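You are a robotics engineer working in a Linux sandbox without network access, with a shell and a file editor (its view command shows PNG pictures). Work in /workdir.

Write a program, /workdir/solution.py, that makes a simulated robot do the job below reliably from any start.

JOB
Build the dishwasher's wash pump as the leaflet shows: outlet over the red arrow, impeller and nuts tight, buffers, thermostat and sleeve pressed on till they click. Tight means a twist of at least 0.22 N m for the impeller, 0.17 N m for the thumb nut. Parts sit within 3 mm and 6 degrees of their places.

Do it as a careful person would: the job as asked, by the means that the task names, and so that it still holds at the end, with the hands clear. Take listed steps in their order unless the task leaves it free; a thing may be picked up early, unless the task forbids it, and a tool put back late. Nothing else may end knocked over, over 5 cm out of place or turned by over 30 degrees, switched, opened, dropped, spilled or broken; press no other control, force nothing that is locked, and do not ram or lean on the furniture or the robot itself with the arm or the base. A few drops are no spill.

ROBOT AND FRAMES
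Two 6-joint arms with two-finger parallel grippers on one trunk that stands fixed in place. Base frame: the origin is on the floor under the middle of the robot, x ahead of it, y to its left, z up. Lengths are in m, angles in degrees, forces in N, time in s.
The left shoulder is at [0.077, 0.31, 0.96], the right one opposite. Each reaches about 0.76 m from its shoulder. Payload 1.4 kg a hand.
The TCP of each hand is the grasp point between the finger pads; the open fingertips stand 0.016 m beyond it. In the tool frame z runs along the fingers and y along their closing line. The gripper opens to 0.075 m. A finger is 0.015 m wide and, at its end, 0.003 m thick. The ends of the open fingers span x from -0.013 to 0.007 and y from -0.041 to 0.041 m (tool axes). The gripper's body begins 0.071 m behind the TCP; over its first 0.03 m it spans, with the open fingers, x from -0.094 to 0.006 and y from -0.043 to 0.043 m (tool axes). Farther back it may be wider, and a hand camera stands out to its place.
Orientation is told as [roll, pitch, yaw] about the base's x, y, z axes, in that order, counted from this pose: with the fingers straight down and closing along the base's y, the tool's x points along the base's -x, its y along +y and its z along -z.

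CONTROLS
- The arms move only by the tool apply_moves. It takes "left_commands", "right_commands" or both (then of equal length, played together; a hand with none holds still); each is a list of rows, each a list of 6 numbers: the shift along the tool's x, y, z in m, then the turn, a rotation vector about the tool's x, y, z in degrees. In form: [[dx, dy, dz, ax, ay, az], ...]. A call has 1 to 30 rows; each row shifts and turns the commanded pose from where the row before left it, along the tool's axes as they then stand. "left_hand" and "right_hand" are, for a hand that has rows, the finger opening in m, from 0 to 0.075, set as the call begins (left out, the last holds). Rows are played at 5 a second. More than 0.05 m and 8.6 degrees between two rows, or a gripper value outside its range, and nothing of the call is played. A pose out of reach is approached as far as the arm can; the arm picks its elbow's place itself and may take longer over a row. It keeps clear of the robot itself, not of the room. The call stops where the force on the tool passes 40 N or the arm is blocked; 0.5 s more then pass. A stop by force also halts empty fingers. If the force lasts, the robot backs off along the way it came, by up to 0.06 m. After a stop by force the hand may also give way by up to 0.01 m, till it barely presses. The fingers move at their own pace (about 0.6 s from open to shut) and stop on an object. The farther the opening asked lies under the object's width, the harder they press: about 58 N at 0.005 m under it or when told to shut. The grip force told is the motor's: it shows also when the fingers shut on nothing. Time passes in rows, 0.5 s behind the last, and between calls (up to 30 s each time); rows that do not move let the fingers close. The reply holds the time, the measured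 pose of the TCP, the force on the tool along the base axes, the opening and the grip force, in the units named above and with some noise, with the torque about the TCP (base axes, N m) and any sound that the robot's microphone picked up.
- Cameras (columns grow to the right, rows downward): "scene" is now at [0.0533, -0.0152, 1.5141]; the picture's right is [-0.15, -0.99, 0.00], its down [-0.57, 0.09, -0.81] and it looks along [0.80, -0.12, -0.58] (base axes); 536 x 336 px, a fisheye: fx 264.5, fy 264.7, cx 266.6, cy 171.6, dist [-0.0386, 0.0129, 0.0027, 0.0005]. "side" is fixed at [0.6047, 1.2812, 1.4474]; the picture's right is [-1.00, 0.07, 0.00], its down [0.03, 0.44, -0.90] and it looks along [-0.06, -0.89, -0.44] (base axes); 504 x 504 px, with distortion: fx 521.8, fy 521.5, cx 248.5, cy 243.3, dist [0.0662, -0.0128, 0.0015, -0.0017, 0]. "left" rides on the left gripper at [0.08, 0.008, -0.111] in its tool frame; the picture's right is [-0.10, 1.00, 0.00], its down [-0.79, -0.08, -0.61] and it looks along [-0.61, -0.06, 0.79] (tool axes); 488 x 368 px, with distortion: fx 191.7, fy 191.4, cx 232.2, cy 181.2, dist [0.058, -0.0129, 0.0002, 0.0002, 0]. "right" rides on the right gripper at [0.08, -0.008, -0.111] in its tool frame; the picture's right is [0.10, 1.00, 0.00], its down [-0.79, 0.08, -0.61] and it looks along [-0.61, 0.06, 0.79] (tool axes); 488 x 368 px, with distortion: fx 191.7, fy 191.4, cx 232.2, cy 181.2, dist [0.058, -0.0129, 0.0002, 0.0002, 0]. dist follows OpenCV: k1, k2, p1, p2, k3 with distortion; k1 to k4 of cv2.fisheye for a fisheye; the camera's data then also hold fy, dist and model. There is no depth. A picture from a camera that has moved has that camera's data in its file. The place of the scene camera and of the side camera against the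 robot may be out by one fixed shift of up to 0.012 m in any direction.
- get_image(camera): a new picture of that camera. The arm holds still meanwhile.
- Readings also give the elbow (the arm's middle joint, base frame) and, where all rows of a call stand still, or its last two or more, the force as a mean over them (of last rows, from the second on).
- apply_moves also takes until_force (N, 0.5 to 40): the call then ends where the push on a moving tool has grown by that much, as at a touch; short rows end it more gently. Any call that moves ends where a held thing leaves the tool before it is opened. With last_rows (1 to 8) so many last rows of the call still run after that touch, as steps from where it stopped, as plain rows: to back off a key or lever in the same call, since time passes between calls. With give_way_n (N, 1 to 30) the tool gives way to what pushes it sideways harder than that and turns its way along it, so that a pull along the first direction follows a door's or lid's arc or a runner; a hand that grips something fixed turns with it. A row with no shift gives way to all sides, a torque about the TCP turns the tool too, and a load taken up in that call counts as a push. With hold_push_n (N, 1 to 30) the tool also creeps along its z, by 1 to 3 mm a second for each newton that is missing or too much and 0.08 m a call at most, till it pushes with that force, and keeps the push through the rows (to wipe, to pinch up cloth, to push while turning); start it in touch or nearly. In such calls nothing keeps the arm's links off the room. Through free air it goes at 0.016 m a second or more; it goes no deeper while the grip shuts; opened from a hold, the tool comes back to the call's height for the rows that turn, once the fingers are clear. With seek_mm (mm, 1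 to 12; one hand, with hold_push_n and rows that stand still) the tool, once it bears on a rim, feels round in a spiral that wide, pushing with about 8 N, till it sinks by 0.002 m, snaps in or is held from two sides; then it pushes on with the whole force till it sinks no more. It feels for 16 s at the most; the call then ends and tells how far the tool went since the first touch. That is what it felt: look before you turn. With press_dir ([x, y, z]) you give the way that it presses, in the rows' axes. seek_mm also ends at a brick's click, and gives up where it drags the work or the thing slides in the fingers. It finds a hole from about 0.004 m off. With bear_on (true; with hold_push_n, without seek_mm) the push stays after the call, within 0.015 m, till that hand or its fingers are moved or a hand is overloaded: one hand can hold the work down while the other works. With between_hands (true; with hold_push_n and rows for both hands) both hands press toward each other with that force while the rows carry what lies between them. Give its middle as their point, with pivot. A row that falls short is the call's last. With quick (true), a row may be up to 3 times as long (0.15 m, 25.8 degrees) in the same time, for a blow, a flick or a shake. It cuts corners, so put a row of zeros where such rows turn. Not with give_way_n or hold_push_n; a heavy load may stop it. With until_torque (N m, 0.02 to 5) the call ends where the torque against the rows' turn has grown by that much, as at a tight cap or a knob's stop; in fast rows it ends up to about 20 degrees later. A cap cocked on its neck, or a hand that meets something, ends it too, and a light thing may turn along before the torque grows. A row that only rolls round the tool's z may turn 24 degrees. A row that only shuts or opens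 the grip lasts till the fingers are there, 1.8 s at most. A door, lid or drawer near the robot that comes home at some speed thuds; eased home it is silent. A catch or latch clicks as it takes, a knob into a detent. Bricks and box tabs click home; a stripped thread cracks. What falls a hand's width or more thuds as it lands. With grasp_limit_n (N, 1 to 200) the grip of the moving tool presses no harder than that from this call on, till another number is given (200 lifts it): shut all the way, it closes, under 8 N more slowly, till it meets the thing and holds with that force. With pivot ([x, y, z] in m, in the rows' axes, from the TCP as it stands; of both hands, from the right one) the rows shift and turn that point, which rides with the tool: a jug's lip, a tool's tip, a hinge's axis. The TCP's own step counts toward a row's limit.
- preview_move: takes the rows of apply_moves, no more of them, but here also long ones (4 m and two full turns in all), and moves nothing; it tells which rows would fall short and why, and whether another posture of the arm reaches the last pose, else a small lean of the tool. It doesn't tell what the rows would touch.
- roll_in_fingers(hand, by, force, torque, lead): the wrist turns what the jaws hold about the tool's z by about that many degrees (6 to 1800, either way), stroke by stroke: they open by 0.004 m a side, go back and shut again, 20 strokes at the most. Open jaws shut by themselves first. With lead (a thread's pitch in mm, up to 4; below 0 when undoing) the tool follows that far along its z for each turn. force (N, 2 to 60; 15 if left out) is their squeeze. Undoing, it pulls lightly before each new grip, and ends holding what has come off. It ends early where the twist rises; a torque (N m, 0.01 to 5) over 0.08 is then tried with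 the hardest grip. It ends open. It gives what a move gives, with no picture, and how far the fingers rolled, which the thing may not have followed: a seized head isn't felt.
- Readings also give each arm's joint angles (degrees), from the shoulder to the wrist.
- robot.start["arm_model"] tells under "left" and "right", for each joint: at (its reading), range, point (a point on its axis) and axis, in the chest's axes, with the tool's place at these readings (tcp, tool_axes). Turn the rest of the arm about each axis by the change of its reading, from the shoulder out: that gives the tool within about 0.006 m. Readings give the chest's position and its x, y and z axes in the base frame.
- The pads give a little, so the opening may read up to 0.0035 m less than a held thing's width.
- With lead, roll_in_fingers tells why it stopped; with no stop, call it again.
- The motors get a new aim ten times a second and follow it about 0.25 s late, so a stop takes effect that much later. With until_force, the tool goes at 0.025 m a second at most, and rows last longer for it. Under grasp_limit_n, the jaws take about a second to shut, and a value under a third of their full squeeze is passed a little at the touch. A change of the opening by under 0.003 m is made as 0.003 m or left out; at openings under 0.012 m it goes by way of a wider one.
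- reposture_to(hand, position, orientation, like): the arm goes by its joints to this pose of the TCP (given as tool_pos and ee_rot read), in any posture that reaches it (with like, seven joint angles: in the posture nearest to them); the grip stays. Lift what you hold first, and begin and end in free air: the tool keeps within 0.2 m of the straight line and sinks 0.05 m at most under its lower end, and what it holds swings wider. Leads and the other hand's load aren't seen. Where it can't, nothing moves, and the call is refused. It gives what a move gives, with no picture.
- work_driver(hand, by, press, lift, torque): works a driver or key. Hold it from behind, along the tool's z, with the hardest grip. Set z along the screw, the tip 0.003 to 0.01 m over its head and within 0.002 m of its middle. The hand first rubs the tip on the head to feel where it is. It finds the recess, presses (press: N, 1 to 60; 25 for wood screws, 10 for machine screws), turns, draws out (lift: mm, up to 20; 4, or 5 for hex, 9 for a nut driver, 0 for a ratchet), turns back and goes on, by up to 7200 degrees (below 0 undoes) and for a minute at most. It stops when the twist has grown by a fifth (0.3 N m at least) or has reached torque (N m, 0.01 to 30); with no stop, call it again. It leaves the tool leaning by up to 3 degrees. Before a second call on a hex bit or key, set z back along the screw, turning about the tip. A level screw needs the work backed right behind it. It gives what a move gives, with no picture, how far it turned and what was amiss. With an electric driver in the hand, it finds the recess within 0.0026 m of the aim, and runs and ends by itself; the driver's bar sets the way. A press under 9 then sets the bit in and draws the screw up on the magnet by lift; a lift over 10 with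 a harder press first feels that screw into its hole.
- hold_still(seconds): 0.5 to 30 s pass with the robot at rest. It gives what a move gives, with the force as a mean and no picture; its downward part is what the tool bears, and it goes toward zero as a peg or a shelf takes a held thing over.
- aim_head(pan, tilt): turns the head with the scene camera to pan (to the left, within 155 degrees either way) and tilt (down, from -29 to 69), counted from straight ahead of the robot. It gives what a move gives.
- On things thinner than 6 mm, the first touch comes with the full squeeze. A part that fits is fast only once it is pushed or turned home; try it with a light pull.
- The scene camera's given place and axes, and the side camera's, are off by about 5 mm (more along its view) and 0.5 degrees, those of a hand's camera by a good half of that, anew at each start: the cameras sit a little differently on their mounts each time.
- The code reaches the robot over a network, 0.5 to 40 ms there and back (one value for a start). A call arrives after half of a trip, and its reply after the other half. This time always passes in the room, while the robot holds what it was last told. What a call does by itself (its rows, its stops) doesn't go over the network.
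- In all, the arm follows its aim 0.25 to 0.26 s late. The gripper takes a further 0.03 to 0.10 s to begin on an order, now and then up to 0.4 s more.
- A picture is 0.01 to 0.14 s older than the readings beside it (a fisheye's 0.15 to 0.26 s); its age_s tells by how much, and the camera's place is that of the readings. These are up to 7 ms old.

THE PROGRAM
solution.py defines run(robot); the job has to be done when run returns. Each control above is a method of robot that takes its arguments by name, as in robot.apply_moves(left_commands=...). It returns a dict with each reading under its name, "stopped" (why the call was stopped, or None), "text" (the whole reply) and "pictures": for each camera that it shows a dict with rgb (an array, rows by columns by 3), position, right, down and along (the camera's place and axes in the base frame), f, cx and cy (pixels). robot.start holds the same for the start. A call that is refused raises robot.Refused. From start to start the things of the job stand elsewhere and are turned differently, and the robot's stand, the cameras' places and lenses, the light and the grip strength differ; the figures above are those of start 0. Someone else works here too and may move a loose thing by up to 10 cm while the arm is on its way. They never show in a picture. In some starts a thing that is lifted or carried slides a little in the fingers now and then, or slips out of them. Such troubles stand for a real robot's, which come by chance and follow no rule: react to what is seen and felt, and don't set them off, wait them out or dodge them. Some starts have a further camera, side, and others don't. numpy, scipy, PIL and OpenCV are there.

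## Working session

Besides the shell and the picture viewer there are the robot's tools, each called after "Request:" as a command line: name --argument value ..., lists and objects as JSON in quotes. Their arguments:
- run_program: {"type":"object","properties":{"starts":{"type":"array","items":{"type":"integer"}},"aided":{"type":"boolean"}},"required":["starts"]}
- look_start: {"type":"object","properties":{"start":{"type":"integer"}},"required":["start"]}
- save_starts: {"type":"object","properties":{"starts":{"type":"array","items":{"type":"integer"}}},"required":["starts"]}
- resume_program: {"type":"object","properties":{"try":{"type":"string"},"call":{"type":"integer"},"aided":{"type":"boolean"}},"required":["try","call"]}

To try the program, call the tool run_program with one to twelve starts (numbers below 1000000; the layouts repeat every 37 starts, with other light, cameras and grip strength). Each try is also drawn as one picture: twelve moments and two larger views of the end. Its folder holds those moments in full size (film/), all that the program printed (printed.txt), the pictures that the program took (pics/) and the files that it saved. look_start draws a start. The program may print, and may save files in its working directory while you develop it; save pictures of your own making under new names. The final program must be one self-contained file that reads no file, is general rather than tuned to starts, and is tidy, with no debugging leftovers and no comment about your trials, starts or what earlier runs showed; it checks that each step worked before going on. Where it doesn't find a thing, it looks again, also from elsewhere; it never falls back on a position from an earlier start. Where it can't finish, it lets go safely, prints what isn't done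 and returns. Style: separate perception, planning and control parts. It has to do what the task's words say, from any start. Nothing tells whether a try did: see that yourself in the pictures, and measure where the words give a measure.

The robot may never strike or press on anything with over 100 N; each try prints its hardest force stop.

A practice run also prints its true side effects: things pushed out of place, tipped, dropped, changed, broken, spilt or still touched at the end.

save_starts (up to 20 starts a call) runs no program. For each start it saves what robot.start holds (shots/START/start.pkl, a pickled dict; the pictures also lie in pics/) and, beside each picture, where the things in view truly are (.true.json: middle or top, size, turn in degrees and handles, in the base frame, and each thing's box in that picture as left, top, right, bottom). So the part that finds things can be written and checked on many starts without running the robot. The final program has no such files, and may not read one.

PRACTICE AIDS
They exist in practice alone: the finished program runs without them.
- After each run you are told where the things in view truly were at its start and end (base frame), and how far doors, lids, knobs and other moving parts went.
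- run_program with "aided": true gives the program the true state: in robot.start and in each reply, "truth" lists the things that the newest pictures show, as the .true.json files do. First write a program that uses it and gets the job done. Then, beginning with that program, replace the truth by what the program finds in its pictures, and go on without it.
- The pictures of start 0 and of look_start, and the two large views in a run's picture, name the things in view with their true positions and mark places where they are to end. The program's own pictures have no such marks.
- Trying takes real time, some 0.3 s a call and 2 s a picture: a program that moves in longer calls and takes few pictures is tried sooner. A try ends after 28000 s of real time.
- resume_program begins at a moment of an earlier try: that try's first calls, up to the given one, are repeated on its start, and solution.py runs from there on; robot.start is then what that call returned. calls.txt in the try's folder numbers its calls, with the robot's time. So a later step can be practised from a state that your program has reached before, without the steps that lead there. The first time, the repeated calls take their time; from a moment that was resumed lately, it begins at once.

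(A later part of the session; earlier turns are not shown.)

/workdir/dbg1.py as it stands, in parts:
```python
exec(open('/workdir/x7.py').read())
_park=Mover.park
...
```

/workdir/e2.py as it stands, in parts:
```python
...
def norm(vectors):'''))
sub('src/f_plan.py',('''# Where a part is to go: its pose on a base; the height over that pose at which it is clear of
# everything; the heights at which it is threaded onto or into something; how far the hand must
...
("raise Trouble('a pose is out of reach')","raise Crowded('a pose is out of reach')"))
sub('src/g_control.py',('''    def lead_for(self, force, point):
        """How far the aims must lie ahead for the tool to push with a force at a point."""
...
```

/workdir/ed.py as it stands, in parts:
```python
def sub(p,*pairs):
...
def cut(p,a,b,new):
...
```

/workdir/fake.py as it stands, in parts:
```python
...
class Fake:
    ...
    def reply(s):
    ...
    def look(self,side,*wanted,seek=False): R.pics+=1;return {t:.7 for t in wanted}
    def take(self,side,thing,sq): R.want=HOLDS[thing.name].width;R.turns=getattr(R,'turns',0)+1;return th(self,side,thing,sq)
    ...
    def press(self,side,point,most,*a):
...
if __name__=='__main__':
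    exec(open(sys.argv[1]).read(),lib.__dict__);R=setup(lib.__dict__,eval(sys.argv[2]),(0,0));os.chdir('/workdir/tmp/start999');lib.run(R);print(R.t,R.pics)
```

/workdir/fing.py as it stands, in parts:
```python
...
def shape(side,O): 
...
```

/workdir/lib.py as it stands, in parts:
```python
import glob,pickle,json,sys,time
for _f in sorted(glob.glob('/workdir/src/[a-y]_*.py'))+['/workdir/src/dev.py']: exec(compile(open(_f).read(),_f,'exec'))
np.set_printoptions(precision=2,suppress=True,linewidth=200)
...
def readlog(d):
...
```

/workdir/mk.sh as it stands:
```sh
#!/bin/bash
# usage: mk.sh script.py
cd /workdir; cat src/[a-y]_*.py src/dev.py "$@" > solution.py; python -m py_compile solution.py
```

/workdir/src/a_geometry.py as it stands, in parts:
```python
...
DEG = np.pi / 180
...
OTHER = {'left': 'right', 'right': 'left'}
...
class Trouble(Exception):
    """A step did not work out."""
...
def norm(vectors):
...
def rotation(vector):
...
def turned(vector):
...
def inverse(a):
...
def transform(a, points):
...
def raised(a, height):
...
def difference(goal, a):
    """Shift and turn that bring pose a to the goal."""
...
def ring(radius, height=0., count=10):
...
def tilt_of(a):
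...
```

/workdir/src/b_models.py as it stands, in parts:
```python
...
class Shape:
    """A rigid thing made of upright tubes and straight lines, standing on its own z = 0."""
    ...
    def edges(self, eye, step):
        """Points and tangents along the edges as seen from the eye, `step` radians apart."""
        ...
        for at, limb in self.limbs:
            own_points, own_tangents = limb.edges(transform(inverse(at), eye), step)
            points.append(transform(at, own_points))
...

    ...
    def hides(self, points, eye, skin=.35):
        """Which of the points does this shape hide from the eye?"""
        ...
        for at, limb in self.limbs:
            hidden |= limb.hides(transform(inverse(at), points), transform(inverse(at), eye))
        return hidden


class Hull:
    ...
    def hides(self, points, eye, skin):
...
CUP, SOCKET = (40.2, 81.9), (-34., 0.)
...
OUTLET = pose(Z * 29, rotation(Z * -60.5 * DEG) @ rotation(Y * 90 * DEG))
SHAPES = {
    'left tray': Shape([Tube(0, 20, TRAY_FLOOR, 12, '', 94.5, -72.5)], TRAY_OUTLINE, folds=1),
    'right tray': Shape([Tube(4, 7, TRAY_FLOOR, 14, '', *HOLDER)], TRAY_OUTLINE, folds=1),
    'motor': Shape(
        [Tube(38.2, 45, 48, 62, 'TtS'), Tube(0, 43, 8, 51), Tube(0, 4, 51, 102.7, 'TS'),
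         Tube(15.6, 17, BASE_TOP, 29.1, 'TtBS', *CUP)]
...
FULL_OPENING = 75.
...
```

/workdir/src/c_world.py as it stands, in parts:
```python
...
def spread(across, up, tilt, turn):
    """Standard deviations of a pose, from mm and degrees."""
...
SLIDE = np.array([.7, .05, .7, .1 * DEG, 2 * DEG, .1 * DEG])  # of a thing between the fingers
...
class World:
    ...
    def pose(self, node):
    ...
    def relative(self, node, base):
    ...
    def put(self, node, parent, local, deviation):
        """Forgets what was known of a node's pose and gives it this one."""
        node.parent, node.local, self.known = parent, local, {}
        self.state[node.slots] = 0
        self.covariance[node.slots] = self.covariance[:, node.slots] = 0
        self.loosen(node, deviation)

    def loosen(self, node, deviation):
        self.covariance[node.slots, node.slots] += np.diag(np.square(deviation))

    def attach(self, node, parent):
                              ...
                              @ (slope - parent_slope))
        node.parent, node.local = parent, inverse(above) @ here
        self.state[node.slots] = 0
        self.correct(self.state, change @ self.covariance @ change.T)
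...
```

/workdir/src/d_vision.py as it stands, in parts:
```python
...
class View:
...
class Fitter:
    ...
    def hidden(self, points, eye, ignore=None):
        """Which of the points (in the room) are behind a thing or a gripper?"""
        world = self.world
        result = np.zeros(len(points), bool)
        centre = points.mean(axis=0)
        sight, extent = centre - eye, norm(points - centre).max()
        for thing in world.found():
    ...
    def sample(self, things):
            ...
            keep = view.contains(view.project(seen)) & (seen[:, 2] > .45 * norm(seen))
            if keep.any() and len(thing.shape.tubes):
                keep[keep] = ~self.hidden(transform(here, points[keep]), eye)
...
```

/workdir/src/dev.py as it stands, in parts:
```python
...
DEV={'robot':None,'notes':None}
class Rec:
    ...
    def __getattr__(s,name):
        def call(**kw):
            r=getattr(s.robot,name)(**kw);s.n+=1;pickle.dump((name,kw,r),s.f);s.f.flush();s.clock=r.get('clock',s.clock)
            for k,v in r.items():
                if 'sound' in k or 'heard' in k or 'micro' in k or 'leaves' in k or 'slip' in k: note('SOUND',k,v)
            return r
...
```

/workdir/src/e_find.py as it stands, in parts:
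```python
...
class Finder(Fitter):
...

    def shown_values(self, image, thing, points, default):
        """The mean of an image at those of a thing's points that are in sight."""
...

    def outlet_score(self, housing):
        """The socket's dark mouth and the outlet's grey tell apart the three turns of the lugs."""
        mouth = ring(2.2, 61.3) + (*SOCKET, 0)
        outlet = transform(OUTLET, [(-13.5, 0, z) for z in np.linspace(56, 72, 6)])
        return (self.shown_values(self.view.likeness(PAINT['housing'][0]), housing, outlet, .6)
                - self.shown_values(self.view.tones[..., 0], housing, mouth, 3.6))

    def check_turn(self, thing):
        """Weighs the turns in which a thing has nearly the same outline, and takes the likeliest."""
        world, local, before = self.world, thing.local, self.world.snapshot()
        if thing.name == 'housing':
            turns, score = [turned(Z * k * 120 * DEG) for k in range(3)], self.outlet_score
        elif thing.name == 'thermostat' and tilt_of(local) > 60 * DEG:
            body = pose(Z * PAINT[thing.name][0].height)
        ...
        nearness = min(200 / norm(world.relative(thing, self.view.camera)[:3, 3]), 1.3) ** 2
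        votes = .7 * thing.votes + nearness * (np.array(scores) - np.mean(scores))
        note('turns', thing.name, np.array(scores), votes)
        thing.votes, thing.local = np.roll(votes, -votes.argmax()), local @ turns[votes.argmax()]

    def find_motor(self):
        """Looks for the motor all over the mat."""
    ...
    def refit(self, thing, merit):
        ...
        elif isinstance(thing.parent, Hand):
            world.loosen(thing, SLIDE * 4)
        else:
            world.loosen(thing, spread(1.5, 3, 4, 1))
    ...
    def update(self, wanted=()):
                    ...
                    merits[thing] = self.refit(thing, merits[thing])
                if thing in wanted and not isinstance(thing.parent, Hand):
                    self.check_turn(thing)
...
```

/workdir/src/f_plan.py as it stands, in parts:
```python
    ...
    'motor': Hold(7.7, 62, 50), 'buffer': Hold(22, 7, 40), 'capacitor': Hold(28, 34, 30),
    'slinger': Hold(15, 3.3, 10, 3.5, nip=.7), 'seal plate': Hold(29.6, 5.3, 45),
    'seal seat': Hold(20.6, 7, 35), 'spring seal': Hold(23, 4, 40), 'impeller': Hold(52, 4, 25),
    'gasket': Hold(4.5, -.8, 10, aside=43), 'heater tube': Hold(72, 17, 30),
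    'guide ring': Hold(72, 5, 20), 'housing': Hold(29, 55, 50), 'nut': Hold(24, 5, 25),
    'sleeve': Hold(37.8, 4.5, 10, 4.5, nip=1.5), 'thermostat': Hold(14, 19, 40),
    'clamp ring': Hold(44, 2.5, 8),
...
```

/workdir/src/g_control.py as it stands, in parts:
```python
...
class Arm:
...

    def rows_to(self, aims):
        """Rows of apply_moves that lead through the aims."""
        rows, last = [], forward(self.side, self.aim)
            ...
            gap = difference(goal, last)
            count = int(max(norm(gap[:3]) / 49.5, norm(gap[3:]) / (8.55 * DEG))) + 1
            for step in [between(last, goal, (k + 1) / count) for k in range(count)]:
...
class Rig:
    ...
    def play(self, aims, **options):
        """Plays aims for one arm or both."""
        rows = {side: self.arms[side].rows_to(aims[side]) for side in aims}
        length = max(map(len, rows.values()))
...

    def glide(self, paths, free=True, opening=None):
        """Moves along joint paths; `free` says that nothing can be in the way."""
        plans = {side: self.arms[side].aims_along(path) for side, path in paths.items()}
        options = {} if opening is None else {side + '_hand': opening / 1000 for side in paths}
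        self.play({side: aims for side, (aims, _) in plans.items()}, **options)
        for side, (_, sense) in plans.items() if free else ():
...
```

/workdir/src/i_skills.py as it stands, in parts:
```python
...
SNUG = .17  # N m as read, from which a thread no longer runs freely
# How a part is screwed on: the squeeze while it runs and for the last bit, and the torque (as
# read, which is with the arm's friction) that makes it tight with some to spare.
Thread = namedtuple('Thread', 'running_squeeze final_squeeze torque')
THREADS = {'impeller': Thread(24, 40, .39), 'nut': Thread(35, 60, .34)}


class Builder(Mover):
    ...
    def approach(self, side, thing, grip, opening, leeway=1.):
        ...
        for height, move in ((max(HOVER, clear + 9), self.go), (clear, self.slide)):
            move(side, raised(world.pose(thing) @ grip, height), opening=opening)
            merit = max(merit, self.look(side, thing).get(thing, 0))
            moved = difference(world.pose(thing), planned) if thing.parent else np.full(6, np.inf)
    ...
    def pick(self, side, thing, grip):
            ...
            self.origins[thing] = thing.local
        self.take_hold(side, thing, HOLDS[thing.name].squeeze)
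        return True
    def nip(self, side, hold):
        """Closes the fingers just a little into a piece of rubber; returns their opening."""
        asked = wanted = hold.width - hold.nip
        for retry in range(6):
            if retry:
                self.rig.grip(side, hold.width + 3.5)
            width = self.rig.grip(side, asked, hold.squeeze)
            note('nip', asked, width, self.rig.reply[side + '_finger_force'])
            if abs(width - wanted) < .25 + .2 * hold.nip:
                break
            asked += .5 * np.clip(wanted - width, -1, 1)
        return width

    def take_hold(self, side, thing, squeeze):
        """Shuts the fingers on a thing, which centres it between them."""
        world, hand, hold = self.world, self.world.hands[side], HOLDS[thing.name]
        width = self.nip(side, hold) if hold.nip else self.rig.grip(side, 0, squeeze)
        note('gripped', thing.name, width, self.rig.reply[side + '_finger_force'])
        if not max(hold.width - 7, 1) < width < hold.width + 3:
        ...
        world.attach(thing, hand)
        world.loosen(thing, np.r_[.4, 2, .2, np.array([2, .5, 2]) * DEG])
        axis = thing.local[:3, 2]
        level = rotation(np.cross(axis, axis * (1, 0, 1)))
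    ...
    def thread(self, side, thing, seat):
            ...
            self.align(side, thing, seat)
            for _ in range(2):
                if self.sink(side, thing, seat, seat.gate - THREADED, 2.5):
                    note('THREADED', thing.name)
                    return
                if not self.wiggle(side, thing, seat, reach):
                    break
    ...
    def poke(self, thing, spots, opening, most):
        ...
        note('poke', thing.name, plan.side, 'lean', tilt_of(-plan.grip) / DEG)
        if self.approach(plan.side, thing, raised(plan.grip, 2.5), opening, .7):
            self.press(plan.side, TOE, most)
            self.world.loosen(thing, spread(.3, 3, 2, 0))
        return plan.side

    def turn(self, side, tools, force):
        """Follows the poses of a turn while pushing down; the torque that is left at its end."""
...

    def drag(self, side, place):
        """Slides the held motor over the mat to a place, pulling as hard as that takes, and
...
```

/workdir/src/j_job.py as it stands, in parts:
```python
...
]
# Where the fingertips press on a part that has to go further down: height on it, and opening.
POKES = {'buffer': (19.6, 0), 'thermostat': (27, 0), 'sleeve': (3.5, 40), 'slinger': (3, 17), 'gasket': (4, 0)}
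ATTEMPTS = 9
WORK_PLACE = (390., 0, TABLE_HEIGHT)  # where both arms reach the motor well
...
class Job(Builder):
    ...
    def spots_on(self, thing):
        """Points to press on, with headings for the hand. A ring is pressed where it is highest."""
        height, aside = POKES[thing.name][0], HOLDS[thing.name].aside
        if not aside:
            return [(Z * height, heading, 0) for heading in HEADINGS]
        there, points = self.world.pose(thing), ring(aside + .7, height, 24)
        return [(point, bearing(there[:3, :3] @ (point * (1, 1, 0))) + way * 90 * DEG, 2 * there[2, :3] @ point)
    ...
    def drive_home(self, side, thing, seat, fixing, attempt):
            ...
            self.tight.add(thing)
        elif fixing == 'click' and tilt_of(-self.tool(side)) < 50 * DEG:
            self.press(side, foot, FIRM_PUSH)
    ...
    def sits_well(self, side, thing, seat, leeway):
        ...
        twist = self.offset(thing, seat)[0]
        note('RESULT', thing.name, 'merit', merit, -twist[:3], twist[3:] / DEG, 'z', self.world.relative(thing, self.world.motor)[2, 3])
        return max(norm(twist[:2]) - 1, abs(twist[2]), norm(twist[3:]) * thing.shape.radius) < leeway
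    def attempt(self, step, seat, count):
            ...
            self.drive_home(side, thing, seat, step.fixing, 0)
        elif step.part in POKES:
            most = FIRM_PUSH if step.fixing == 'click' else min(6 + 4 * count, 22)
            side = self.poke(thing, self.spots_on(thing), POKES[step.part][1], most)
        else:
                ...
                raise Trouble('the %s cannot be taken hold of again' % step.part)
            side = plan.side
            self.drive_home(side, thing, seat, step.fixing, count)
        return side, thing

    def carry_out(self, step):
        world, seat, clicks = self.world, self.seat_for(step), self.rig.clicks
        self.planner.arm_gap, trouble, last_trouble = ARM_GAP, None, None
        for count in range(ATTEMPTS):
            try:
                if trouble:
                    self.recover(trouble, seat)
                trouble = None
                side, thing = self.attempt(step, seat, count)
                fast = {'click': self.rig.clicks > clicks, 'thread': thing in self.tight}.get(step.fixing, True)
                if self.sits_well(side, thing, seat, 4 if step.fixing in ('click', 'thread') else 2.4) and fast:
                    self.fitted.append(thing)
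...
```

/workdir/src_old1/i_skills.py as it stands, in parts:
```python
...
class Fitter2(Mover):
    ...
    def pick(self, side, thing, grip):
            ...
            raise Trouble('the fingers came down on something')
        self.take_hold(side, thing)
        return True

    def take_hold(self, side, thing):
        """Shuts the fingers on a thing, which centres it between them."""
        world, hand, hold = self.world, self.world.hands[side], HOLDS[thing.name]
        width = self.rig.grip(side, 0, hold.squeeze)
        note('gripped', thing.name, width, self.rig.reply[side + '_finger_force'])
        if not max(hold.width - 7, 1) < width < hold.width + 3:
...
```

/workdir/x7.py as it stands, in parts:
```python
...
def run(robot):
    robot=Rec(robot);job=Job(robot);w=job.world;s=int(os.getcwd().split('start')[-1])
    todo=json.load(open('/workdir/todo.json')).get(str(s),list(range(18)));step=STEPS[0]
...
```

```bash
cd /workdir; cp -r src src_old2; cat > e1.py <<'E'
from ed import *
sub('src/b_models.py',
("""            own_points, own_tangents = limb.edges(transform(inverse(at), eye), step)""","""            own_points, own_tangents = limb.edges(transform(np.linalg.inv(at), eye), step)"""),
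("""            hidden |= limb.hides(transform(inverse(at), points), transform(inverse(at), eye))
        return hidden
""","""            back = np.linalg.inv(at)
            hidden |= limb.hides(transform(back, points), transform(back, eye))
        return hidden

    def squashed(self, direction, ratio):
        return Shape([], limbs=[(pose(axes=np.eye(3) - (1 - ratio) * np.outer(direction, direction)), self)])
"""))
sub('src/c_world.py',
("""        node.parent, node.local, self.known = parent, local, {}
        self.state[node.slots] = 0
        self.covariance[node.slots] =""","""        node.parent, node.local, node.shape, self.known = parent, local, SHAPES.get(node.name), {}
        self.state[node.slots] = 0
        self.covariance[node.slots] ="""),
("""    def loosen(self, node, deviation):
        self.covariance[node.slots, node.slots] += np.diag(np.square(deviation))
""","""    def loosen(self, node, deviation, spin=0.):
        \"\"\"Adds to the doubt about a node's pose; `spin` is a turn about its own axis.\"\"\"
        twist = np.r_[0, 0, 0, spin * node.local[:3, 2] * bool(node.shape and node.shape.folds)]
        self.covariance[node.slots, node.slots] += np.diag(np.square(deviation)) + np.outer(twist, twist)
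"""),
("""        node.parent, node.local = parent, inverse(above) @ here
""","""        node.parent, node.local, node.shape = parent, inverse(above) @ here, SHAPES[node.name]
"""))
sub('src/d_vision.py',("if keep.any() and len(thing.shape.tubes):","if keep.any() and thing.name != 'fingers':"))
cut('src/e_find.py',"    def shown_values(","    def check_turn(",'''    def outlet_score(self, housing):
        """How well the edges of the socket and the outlet show, which tell the lugs apart."""
        for samples in self.sample([housing]):
            pixels, normals, *_ = self.linearise([samples], self.world.state)[0]
            points, along = samples.points, transform(inverse(OUTLET), samples.points)
            telling = (((norm(points[:, :2] - SOCKET) < 8) & (points[:, 2] > 47))
                       | ((norm(along[:, :2]) < 14) & (along[:, 2] > 47)))
            return np.sum(self.view.nearest_edges(pixels, normals, 1.2)[1][telling] - .3) / 20
        return 0.

''')
sub('src/e_find.py',
("votes = .7 * thing.votes","votes = .85 * thing.votes"),
("            world.loosen(thing, SLIDE * 4)\n","            world.loosen(thing, SLIDE * 4, 5 * DEG)\n"),
("                if thing in wanted and not isinstance(thing.parent, Hand):","                if (thing in wanted or thing.name == 'housing') and not isinstance(thing.parent, Hand):"))
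sub('src/f_plan.py',
("Hold(15, 3.3, 10, 3.5, nip=.7)","Hold(15, 3.3, 10, 3.5, nip=2.2)"),
("'sleeve': Hold(37.8, 4.5, 10, 4.5, nip=1.5), 'thermostat': Hold(14, 19, 40),","'sleeve': Hold(5.5, 31, 20, 5, aside=16.2), 'thermostat': Hold(14, 19, 55),"),
("'gasket': Hold(4.5, -.8, 10, aside=43)","'gasket': Hold(4.5, -.8, 20, aside=43)"),
("'impeller': Hold(52, 4, 25)","'impeller': Hold(52, 4, 34)"),("'nut': Hold(24, 5, 25)","'nut': Hold(24, 5, 60)"))
sub('src/g_control.py',
('''    def rows_to(self, aims):
        """Rows of apply_moves that lead through the aims."""''','''    def rows_to(self, aims, quick):
        """Rows of apply_moves that lead through the aims."""'''),
("count = int(max(norm(gap[:3]) / 49.5, norm(gap[3:]) / (8.55 * DEG))) + 1","count = int(max(norm(gap[:3]) / 49.5, norm(gap[3:]) / (8.55 * DEG)) / (3 if quick else 1)) + 1"),
("rows_to(aims[side]) for","rows_to(aims[side], options.get('quick')) for"),
("def glide(self, paths, free=True, opening=None):","def glide(self, paths, free=True, opening=None, **options):"),
("        options = {} if opening is None else {side + '_hand': opening / 1000 for side in paths}\n","        if opening is not None:\n            options.update({side + '_hand': opening / 1000 for side in paths})\n"))
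sub('src/i_skills.py',
("""# How a part is screwed on: the squeeze while it runs and for the last bit, and the torque (as
# read, which is with the arm's friction) that makes it tight with some to spare.
Thread = namedtuple('Thread', 'running_squeeze final_squeeze torque')
THREADS = {'impeller': Thread(24, 40, .39), 'nut': Thread(35, 60, .34)}
""","""TIGHT = {'impeller': .22, 'nut': .17}  # N m
FRICTION_TORQUE = .16  # N m that the arm's friction may add to a reading
"""),
("""            move(side, raised(world.pose(thing) @ grip, height), opening=opening)
""","""            move(side, raised(world.pose(thing) @ grip, height), opening=opening)
"""),
('''        asked = wanted = hold.width - hold.nip
        for retry in range(6):
            if retry:
                self.rig.grip(side, hold.width + 3.5)
            width = self.rig.grip(side, asked, hold.squeeze)
            note('nip', asked, width, self.rig.reply[side + '_finger_force'])
            if abs(width - wanted) < .25 + .2 * hold.nip:
                break
            asked += .5 * np.clip(wanted - width, -1, 1)
        return width
''','''        asked = wanted = hold.width - hold.nip
        for retry in range(6):
            if retry:
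                self.rig.grip(side, hold.width + 3.5)
            width = self.rig.grip(side, asked, hold.squeeze)
            note('nip', asked, width, self.rig.reply[side + '_finger_force'])
            if abs(width - wanted) < 1:
                break
            asked += .5 * np.sign(wanted - width)
        return width
'''),
("def take_hold(self, side, thing, squeeze):","def take_hold(self, side, thing):"),
("self.take_hold(side, thing, HOLDS[thing.name].squeeze)","self.take_hold(side, thing)"),
("self.rig.grip(side, 0, squeeze)\n        note('gripped'","self.rig.grip(side, 0, hold.squeeze)\n        note('gripped'"),
("""        world.loosen(thing, np.r_[.4, 2, .2, np.array([2, .5, 2]) * DEG])
""","""        world.loosen(thing, np.r_[.4, 2, .2, np.array([2, .5, 2]) * DEG], 6 * DEG)
        if hold.nip:
            thing.shape = thing.shape.squashed(thing.local[1, :3], width / hold.width)
"""),
('''        world = self.world
        self.rig.grip(side, min(world.hands[side].opening + 10, FULL_OPENING))
        world.attach(thing, seat.base)
''','''        self.rig.grip(side, min(self.world.hands[side].opening + 10, FULL_OPENING))
        self.leave(thing, seat)

    def leave(self, thing, seat):
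        """From now on a thing rests on its seat."""
        world = self.world
        world.attach(thing, seat.base)
'''),
('''            for _ in range(2):
                if self.sink(side, thing, seat, seat.gate - THREADED, 2.5):
                    note('THREADED', thing.name)
                    return
''','''            for rubbed in (False, True):
                if self.sink(side, thing, seat, seat.gate - THREADED, 2.5):
                    if rubbed or norm(self.offset(thing, seat)[0][:2]) > 2.5:
                        self.world.loosen(thing, SLIDE)
                        self.watch(thing)
                    if self.threaded(thing, seat):
                        note('THREADED', thing.name)
                        return
'''),
('''        if self.approach(plan.side, thing, raised(plan.grip, 2.5), opening, .7):
            self.press(plan.side, TOE, most)
            self.world.loosen(thing, spread(.3, 3, 2, 0))
        return plan.side
''','''        side = plan.side
        if self.approach(side, thing, raised(plan.grip, 2.5), opening and opening + 7, .7):
            if opening:
                self.rig.grip(side, opening)
            for depth in (0, 1.5, 3, 4.5):
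                here, goal = (tool @ pose(TOE) for tool in (self.tool(side), self.world.pose(thing) @ plan.grip))
                twist = difference(raised(goal, -depth), here) * (1, 1, 1, 0, 0, 0)
                note('feel', depth, twist[:3], self.rig.force(side))
                if depth and twist[2] < -3:
                    break
                self.creep(side, here[:3, 3], twist, free=False)
            self.press(side, TOE, most)
            self.world.loosen(thing, spread(.3, 3, 2, 0))
        return side
'''))
cut('src/i_skills.py',"    def turn(self","    def drag(",'''    def turn(self, side, path, force):
        """Follows the joint path of a turn while pushing down; the torque that is left at its end."""
        arm = self.rig.arms[side]
        aims = arm.aims_along(path)[0]
        pushing = [aim + arm.lead_for(q, -Z * force, PINCH) for q, aim in zip(path, aims)]
        self.rig.play({side: pushing + aims[-1:]}, quick=True)
        return self.rig.twist(side)

    def screw(self, side, thing, seat):
        """Screws a held part on, stroke by stroke, and tightens it. The squeeze is such that the
        fingers slip before the thread comes to harm. The hand ends up holding the part."""
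        world, rig = self.world, self.rig
        seat, grip = self.as_turned(thing, seat), inverse(thing.local)

        def tool_at(angle, height):
            return raised(world.pose(seat.base) @ seat.local @ turned(Z * angle), height) @ grip

        def arc(start, end, height):
            return [world.joints_for(side, tool_at(start + share * (end - start), height))[0]
                    for share in stations(abs(end - start) / (2.9 * ROW_TURN))]

        low, high = self.planner.twist_range(side, thing, tool_at)
        note('range', low / DEG, high / DEG, 'lean', tilt_of(-self.tool(side)) / DEG)
        if high - low < 35 * DEG:
            raise Trouble('the hand has no room to turn the %s' % thing.name)
        if min(self.planner.arms_gap(side, q) for q in arc(low, high, 0)) < self.planner.arm_gap:
            self.park(OTHER[side])
        angle, total, strokes, snug_turn, torques = 0., 0., 0, 0., [0., 0.]
        while min(torques[-2:]) < TIGHT[thing.name] + FRICTION_TORQUE:
            if total > 4500 * DEG:
                raise Trouble('the %s does not get tight' % thing.name)
            if angle < low + 5 * DEG:
                if strokes % 3 == 0:
                    self.look(side, thing)
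                self.leave(thing, seat)
                rig.glide({side: [rig.arms[side].q] * 2 + arc(angle, high, self.height(thing, seat))},
                          opening=HOLDS[thing.name].width + 9, quick=True)
                self.take_hold(side, thing)
                angle, strokes = high, strokes + 1
            snug = max(torques[-2:]) > SNUG and self.height(thing, seat) < 3.5
            step = min(angle - low, 15 * DEG if snug else np.inf)
            torques.append(self.turn(side, arc(angle, angle - step, self.height(thing, seat) - .5), 2.5 * (not snug)))
            angle, total, snug_turn = angle - step, total + step, snug_turn + step * snug
            note('tighten' if snug else 'turn', total / DEG, 'h', self.height(thing, seat), 'tq', rig.reply[side + '_torque'], 'lag', difference(tool_at(angle, 0), self.tool(side))[[0, 1, 5]] / (1, 1, DEG), 'w', world.hands[side].opening, rig.reply[side + '_finger_force'], true_of(thing))
            if snug_turn > 240 * DEG and np.mean(torques[-8:]) > TIGHT[thing.name] + FRICTION_TORQUE / 2:
                break
        rig.ease(side)

''')
sub('src/j_job.py',
("""# Where the fingertips press on a part that has to go further down: height on it, and opening.
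POKES = {'buffer': (19.6, 0), 'thermostat': (27, 0), 'sleeve': (3.5, 40), 'slinger': (3, 17), 'gasket': (4, 0)}
""","""# Where the fingertips press on a part that has to go further down, and how far apart they are.
Poke = namedtuple('Poke', 'height opening radius', defaults=(0., 0.))
POKES = {'buffer': Poke(19.6), 'thermostat': Poke(27), 'sleeve': Poke(3.5, 38.5),
         'slinger': Poke(3, 16.5), 'gasket': Poke(4, radius=43.7)}
"""),
("""        height, aside = POKES[thing.name][0], HOLDS[thing.name].aside
        if not aside:""","""        height, _, radius = POKES[thing.name]
        if not radius:"""),
("ring(aside + .7, height, 24)","ring(radius, height, 24)"),
("elif fixing == 'click' and tilt_of(-self.tool(side)) < 50 * DEG:","elif fixing == 'click' and tilt_of(-self.tool(side)) < 50 * DEG and not HOLDS[thing.name].aside:"),
("        elif step.part in POKES:\n","        elif step.part in POKES and not (step.part in ('buffer', 'thermostat') and count % 2):\n"),
("POKES[step.part][1]","POKES[step.part].opening"),
("'z', self.world.relative(thing, self.world.motor)[2, 3])","'z', self.world.relative(thing, self.world.motor)[2, 3], true_of(thing))"))
E
python e1.py; cat ed.py; cat >> src/dev.py <<'E'
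TRUE_NAMES={'wash motor':'motor','slinger ring':'slinger','housing gasket':'gasket','pump housing':'housing','motor capacitor':'capacitor','thumb nut':'nut','inlet sleeve':'sleeve','rubber buffer':'buffer'}
def true_of(thing):
    T=DEV.get('truth') or {};m=T.get('motor')
    if not m: return ''
    R=rotation(Z*(m[0]['yaw']+90)*DEG);o=np.array(m[0]['centre'])*1000;o[2]=740
    L=[((np.array(t['centre'])*1000-o)@R,t) for t in T.get(thing.name,[])]
    if not L: return 'TRUE none'
    w=DEV['world'];c,t=min(L,key=lambda l:norm(l[0]-w.relative(thing,w.motor)[:3,3]))
    return f"TRUE {c[:2].round(1)} z {t['foot_top_z'][0]*1000-740:.0f}..{t['foot_top_z'][1]*1000-740:.0f} yaw {t['yaw']-m[0]['yaw']:.1f} tilt {t['tilt']} myaw {m[0]['yaw']}"
E
python - <<'E'
import sys;sys.path.insert(0,'/workdir')
from ed import *
sub('/workdir/src/dev.py',("            for k,v in r.items():\n","""            T={}
            for t in r.get('truth') or []: T.setdefault(TRUE_NAMES.get(t['name'],t['name']),[]).append(t)
            if T: DEV['truth']={**({'motor':DEV['truth']['motor']} if 'motor' in DEV.get('truth',{}) else {}),**T}
            for k,v in r.items():
"""))
sub('/workdir/x7.py',("w=job.world;s=int(","w=DEV['world']=job.world;s=int("))
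E
cat fake.py | head -60
```

```text
def sub(p,*pairs):
    p='/workdir/'+p;s=open(p).read()
    for a,b in pairs:
        assert a in s,(p,a)
        s=s.replace(a,b)
    open(p,'w').write(s)
def cut(p,a,b,new):
    p='/workdir/'+p;s=open(p).read();i=s.index(a);j=s.index(b,i) if b else len(s);open(p,'w').write(s[:i]+new+s[j:])
# kinematic stand-in: no pictures, no contacts
from lib import *
import lib,pl1
class Fake:
    class Refused(Exception): pass
    def __init__(s):
        s.start=start(0);s.q={h:reported_joints(s.start,h) for h in SIGN};s.cmd={h:forward(h,s.q[h]) for h in SIGN};s.o={h:75 for h in SIGN};s.t=0;s.want=20;s.pics=0
    def reply(s):
        r={'stopped':None,'text':'','clock':s.t}
        for h,g in SIGN.items():
            T=forward(h,s.q[h]);q=s.q[h]/DEG
            r.update({h+'_tool_pos':T[:3,3]/1000,h+'_ee_rot':Rotation.from_matrix(T[:3,:3]@FINGERS_DOWN).as_euler('xyz',degrees=True),h+'_joint angles':[-g*q[0],q[1],0,q[2]+90,q[3]+90,g*q[4]+90,g*q[5]],h+'_grip_width':s.o[h]/1000,h+'_finger_force':0,h+'_ft_force':[0,0,0],h+'_torque':[0,0,.4]})
        return r
    def apply_moves(s,**k):
        n=0
        for h in SIGN:
            for row in k.get(h+'_commands',[]):
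                s.cmd[h]=s.cmd[h]@pose(np.array(row[:3])*1000,rotation(np.array(row[3:])*DEG));a=solve_joints(h,s.cmd[h])[0];s.q[h]=np.clip(s.q[h],a-FRICTION,a+FRICTION);n=len(k[h+'_commands'])
            if h+'_hand' in k: s.o[h]=k[h+'_hand']*1000 or s.want
        s.t+=n*.2+.5;return s.reply()
    def get_image(s,**k): return {"pictures":s.start["pictures"]}
    def reposture_to(s,hand,**k): s.cmd[hand]=forward(hand,s.q[hand]);return s.reply()
    def hold_still(s,**k): return s.reply()
def setup(G,m,sh):
    R=Fake();M=G['Mover'];th=G['Builder'].take_hold
    def find_bench(self):
        v=pl1.virtual(m,sh);w=self.world;load_world(w,dump_world(v));w.covariance*=1e-4;w.covariance+=np.eye(len(w.state))*1e-10
        for h in SIGN: R.q[h]=w.hands[h].q;R.cmd[h]=forward(h,R.q[h]);self.rig.arms[h].aim=R.q[h]
        self.rig.take(R.reply())
    def look(self,side,*wanted,seek=False): R.pics+=1;return {t:.7 for t in wanted}
    def take(self,side,thing,sq): R.want=HOLDS[thing.name].width;R.turns=getattr(R,'turns',0)+1;return th(self,side,thing,sq)
    pr=G['Builder'].press
    def press(self,side,point,most,*a):
        t=self.tool(side);pr(self,side,point,4);self.rig.clicks+=most>30;self.slide(side,t)
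    lg=G['Builder'].let_go
    def let_go(self,side,thing,seat):
        lg(self,side,thing,seat)
        if seat.gate: thing.local=self.as_turned(thing,seat).local;self.world.known={}
    G['Builder'].press=press;G['Builder'].let_go=let_go;G['Rig'].twist=lambda self,side:.45*(R.turns%4==0 or np.random.rand()<.2);M.find_motor=lambda self:None
    M.find_bench=find_bench;M.look=look;G['Builder'].take_hold=take
    return R
if __name__=='__main__':
    exec(open(sys.argv[1]).read(),lib.__dict__);R=setup(lib.__dict__,eval(sys.argv[2]),(0,0));os.chdir('/workdir/tmp/start999');lib.run(R);print(R.t,R.pics)Traceback (most recent call last):
  File "<stdin>", line 3, in <module>
  File "/workdir/ed.py", line 2, in sub
    p='/workdir/'+p;s=open(p).read()
                      ~~~~^^^
FileNotFoundError: [Errno 2] No such file or directory: '/workdir//workdir/src/dev.py'
```

```bash
cd /workdir; export OMP_NUM_THREADS=1 OPENBLAS_NUM_THREADS=1; python - <<'E'
from ed import *
sub('src/dev.py',("            for k,v in r.items():\n","""            T={}
            for t in r.get('truth') or []: T.setdefault(TRUE_NAMES.get(t['name'],t['name']),[]).append(t)
            if T: DEV['truth']={**({'motor':DEV['truth']['motor']} if 'motor' in DEV.get('truth',{}) else {}),**T}
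            for k,v in r.items():
"""))
sub('x7.py',("w=job.world;s=int(","w=DEV['world']=job.world;s=int("))
sub('src/e_find.py',("local @ turns[votes.argmax()]\n","local @ turns[votes.argmax()]\n        world.known = {}\n"),
("                if (thing in wanted or thing.name == 'housing') and not isinstance(thing.parent, Hand):","                if thing.parent is world.bench or thing in wanted and not isinstance(thing.parent, Hand):"),
("        elif thing.name == 'thermostat' and tilt_of(local) > 60 * DEG:","        elif thing.name == 'thermostat' and tilt_of(local) > 60 * DEG and closely:"),
("def check_turn(self, thing):","def check_turn(self, thing, closely=True):"),
("""isinstance(thing.parent, Hand):
                    self.check_turn(thing)""","""isinstance(thing.parent, Hand):
                    self.check_turn(thing, thing in wanted)"""),
("        note('turns', thing.name, np.array(scores), votes)\n","        if closely or votes.argmax(): note('turns', thing.name, np.array(scores), votes)\n"))
sub('fake.py',("def take(self,side,thing,sq)","def take(self,side,thing)"),("th(self,side,thing,sq)","th(self,side,thing)"),(".45*(R.turns%4==0 or np.random.rand()<.2)",".45*(R.turns%4==0)"))
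E
echo '{}' > todo.json; time python fake.py x7.py "(520,20)"; grep -E "STEP|TROUBLE|FAILED|Error|File|END|plan|range" tmp/start999/notes.txt | cut -c1-140; python - <<'E'
import sys;sys.path.insert(0,'/workdir')
from lib import *
L=readlog('014_start2');print([k for k in L[5][2]], [k for k in L[6][2]])
E
```

```text
8299.19999999989 957
  12   17.8 STEP 0 buffer 0.61 0.96
  12   17.8 plan buffer right 17.05 motor lean 36.00
  33   44.9 STEP 1 buffer 2.32 2.66
  33   44.9 plan buffer right 18.12 motor lean 15.00
  53   71.3 STEP 2 capacitor 3.75 4.08
  53   71.3 plan capacitor right 18.02 motor lean 22.00
  74   99.8 STEP 3 slinger 5.01 5.34
  74   99.8 plan slinger left 18.88 motor lean 15.00
 104  135.0 STEP 4 seal plate 6.68 6.99
 104  135.0 plan seal plate left 16.93 motor lean 22.00
 131  166.7 STEP 5 seal seat 7.91 8.21
 131  166.7 plan seal seat left 17.30 motor lean 15.00
 154  192.4 STEP 6 spring seal 9.28 9.57
 154  192.4 plan spring seal left 19.26 motor lean 15.00
 176  216.8 STEP 7 impeller 10.55 10.83
 176  216.8 plan impeller left 19.97 motor lean 15.00
 190  234.0 range -100.00 80.00 lean 14.94
 278  421.8 TROUBLE the impeller does not get tight
 287  436.1 plan impeller left 20.02 motor lean 15.00
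 301  451.7 range -100.00 80.00 lean 12.39
 389  639.5 TROUBLE the impeller does not get tight
 398  653.8 plan impeller left 20.05 motor lean 15.00
 412  669.4 range -100.00 80.00 lean 12.38
 500  857.2 TROUBLE the impeller does not get tight
 509  871.5 plan impeller left 20.06 motor lean 15.00
 523  887.1 range -100.00 80.00 lean 12.37
 611 1074.9 TROUBLE the impeller does not get tight
 620 1088.8 plan impeller left 20.08 motor lean 15.00
 634 1104.4 range -110.00 70.00 lean 12.37
 722 1292.4 TROUBLE the impeller does not get tight
 731 1306.3 plan impeller left 20.09 motor lean 15.00
 745 1321.5 range -110.00 70.00 lean 12.39
 833 1509.5 TROUBLE the impeller does not get tight
 842 1523.2 plan impeller left 20.09 motor lean 15.00
 856 1538.4 range -110.00 70.00 lean 12.39
 944 1726.4 TROUBLE the impeller does not get tight
 953 1740.1 plan impeller left 20.10 motor lean 15.00
 967 1755.3 range -110.00 70.00 lean 12.39
1055 1943.3 TROUBLE the impeller does not get tight
1064 1957.0 plan impeller left 20.11 motor lean 15.00
1078 1972.2 range -110.00 70.00 lean 12.39
1166 2160.2 TROUBLE the impeller does not get tight
1166 2160.2 FAILED 7 the impeller does not get tight
1175 2173.9 STEP 8 gasket 35.76 35.96
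1175 2173.9 plan gasket left 14.26 seal plate lean 22.00
1191 2192.9 STEP 9 heater tube 37.59 37.79
1191 2192.9 plan heater tube left 18.82 seal plate lean 15.00
1217 2223.5 STEP 10 guide ring 39.26 39.45
1217 2223.5 plan guide ring left 15.67 heater tube lean 15.00
1240 2250.2 STEP 11 housing 40.59 40.78
1240 2250.2 plan housing right 17.20 motor lean 22.00
1265 2283.3 STEP 12 nut 41.97 42.15
1265 2283.3 plan nut right 17.26 motor lean 15.00
1279 2300.3 range -140.00 40.00 lean 14.13
1367 2488.5 TROUBLE the nut does not get tight
1376 2501.2 plan nut right 17.54 motor lean 15.00
1390 2517.0 range -150.00 30.00 lean 13.89
1478 2705.2 TROUBLE the nut does not get tight
1487 2717.9 plan nut right 17.76 motor lean 15.00
1501 2734.1 range -150.00 30.00 lean 14.54
1589 2922.3 TROUBLE the nut does not get tight
1598 2935.2 plan nut right 17.82 motor lean 15.00
1612 2951.4 range -150.00 30.00 lean 14.52
1700 3139.6 TROUBLE the nut does not get tight
1709 3152.5 plan nut right 17.83 motor lean 15.00
1723 3168.7 range -140.00 40.00 lean 14.51
1811 3356.9 TROUBLE the nut does not get tight
1820 3370.0 plan nut right 17.87 motor lean 15.00
1834 3386.2 range -140.00 40.00 lean 14.49
1922 3574.4 TROUBLE the nut does not get tight
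1931 3587.5 plan nut right 17.89 motor lean 15.00
1945 3603.7 range -140.00 40.00 lean 14.48
2033 3791.9 TROUBLE the nut does not get tight
2042 3805.0 plan nut right 17.91 motor lean 15.00
2056 3821.2 range -140.00 40.00 lean 14.46
2144 4009.4 TROUBLE the nut does not get tight
2153 4022.5 plan nut right 17.92 motor lean 15.00
2167 4038.7 range -140.00 40.00 lean 14.45
2255 4226.9 TROUBLE the nut does not get tight
2255 4226.9 FAILED 12 the nut does not get tight
2264 4240.0 STEP 13 nut 66.45 66.56
2264 4240.0 plan nut right 18.36 motor lean 15.00
2278 4257.2 range -110.00 70.00 lean 15.81
2366 4445.2 TROUBLE the nut does not get tight
2375 4458.1 plan nut right 18.64 motor lean 15.00
2389 4475.3 range -110.00 70.00 lean 15.88
2477 4663.3 TROUBLE the nut does not get tight
2486 4676.2 plan nut right 18.70 motor lean 15.00
2500 4693.4 range -120.00 60.00 lean 14.93
2588 4881.4 TROUBLE the nut does not get tight
2597 4894.3 plan nut right 18.76 motor lean 15.00
2611 4911.5 range -120.00 60.00 lean 14.94
2699 5099.5 TROUBLE the nut does not get tight
2708 5112.4 plan nut right 18.80 motor lean 15.00
2722 5129.6 range -120.00 60.00 lean 14.95
2810 5317.6 TROUBLE the nut does not get tight
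2819 5330.5 plan nut right 18.83 motor lean 15.00
2833 5347.7 range -120.00 60.00 lean 14.96
2921 5535.7 TROUBLE the nut does not get tight
2930 5548.6 plan nut right 18.85 motor lean 15.00
2944 5565.8 range -120.00 60.00 lean 14.95
3032 5753.8 TROUBLE the nut does not get tight
3041 5766.7 plan nut right 18.87 motor lean 15.00
3055 5783.9 range -120.00 60.00 lean 14.95
3143 5971.9 TROUBLE the nut does not get tight
3152 5984.8 plan nut right 18.92 motor lean 15.00
3166 6001.6 range -100.00 80.00 lean 14.77
3254 6189.4 TROUBLE the nut does not get tight
3254 6189.4 FAILED 13 the nut does not get tight
3263 6202.3 STEP 14 nut 92.72 92.75
3263 6202.3 plan nut right 19.89 motor lean 15.00
3277 6218.1 range -100.00 80.00 lean 13.98
3365 6405.9 TROUBLE the nut does not get tight
3374 6417.8 plan nut right 19.90 motor lean 15.00
3388 6433.6 range -100.00 80.00 lean 13.98
3476 6621.4 TROUBLE the nut does not get tight
3485 6633.3 plan nut right 19.89 motor lean 15.00
3499 6649.1 range -100.00 80.00 lean 13.98
3587 6836.9 TROUBLE the nut does not get tight
3596 6848.8 plan nut right 19.89 motor lean 15.00
3610 6864.6 range -100.00 80.00 lean 13.98
3698 7052.4 TROUBLE the nut does not get tight
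3707 7064.3 plan nut right 19.88 motor lean 15.00
3721 7080.1 range -100.00 80.00 lean 13.98
3809 7267.9 TROUBLE the nut does not get tight
3818 7279.8 plan nut right 19.88 motor lean 15.00
3832 7295.6 range -100.00 80.00 lean 13.98
3920 7483.4 TROUBLE the nut does not get tight
3929 7495.3 plan nut right 19.88 motor lean 15.00
3943 7511.1 range -100.00 80.00 lean 13.99
4031 7698.9 TROUBLE the nut does not get tight
4040 7710.8 plan nut right 19.88 motor lean 15.00
4054 7726.6 range -100.00 80.00 lean 13.99
4142 7914.4 TROUBLE the nut does not get tight
4151 7926.3 plan nut right 19.88 motor lean 15.00
4165 7942.1 range -100.00 80.00 lean 13.99
4253 8129.9 TROUBLE the nut does not get tight
4253 8129.9 FAILED 14 the nut does not get tight
4262 8141.8 STEP 15 thermostat 119.43 119.37
4262 8141.8 plan thermostat right 14.87 bench lean 110.00
4277 8164.3 plan thermostat left 13.72 housing lean 70.00
4311 8217.7 STEP 16 sleeve 123.31 123.24
4311 8217.7 plan sleeve right 14.41 housing lean 29.00
4349 8261.9 STEP 17 clamp ring 125.13 125.06
4349 8261.9 plan clamp ring right 17.01 sleeve lean 15.00
4374 8299.2 END 126.93 126.86
['stopped', 'text', 'clock', 'left_tool_pos', 'left_ee_rot', 'left_ft_force', 'left_mean force', 'left_torque', 'left_grip_width', 'left_finger_force', 'left_joint angles', 'left_elbow', 'right_tool_pos', 'right_ee_rot', 'right_ft_force', 'right_mean force', 'right_torque', 'right_grip_width', 'right_finger_force', 'right_joint angles', 'right_elbow', 'chest position', 'chest axes', 'head pan, tilt', 'pictures'] ['stopped', 'text', 'taken', 'pictures']
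real	2m7.451s
user	2m6.577s
sys	0m0.326s
```

```bash
cd /workdir; export OMP_NUM_THREADS=1 OPENBLAS_NUM_THREADS=1; python - <<'E'
from ed import *
sub('fake.py',(".45*(R.turns%4==0)",".45*(R.turns-getattr(R,'t0',0)>2)"),("    G['Builder'].press=press;","    pk=G['Builder'].pick\n    def pick(self,*a): R.t0=getattr(R,'turns',0);return pk(self,*a)\n    G['Builder'].pick=pick;G['Builder'].press=press;"))
sub('src/dev.py',("            T={}\n","            if s.clock>1900: raise RuntimeError('time is up')\n            T={}\n"))
E
./mk.sh x7.py
```

```text
(no output)
```

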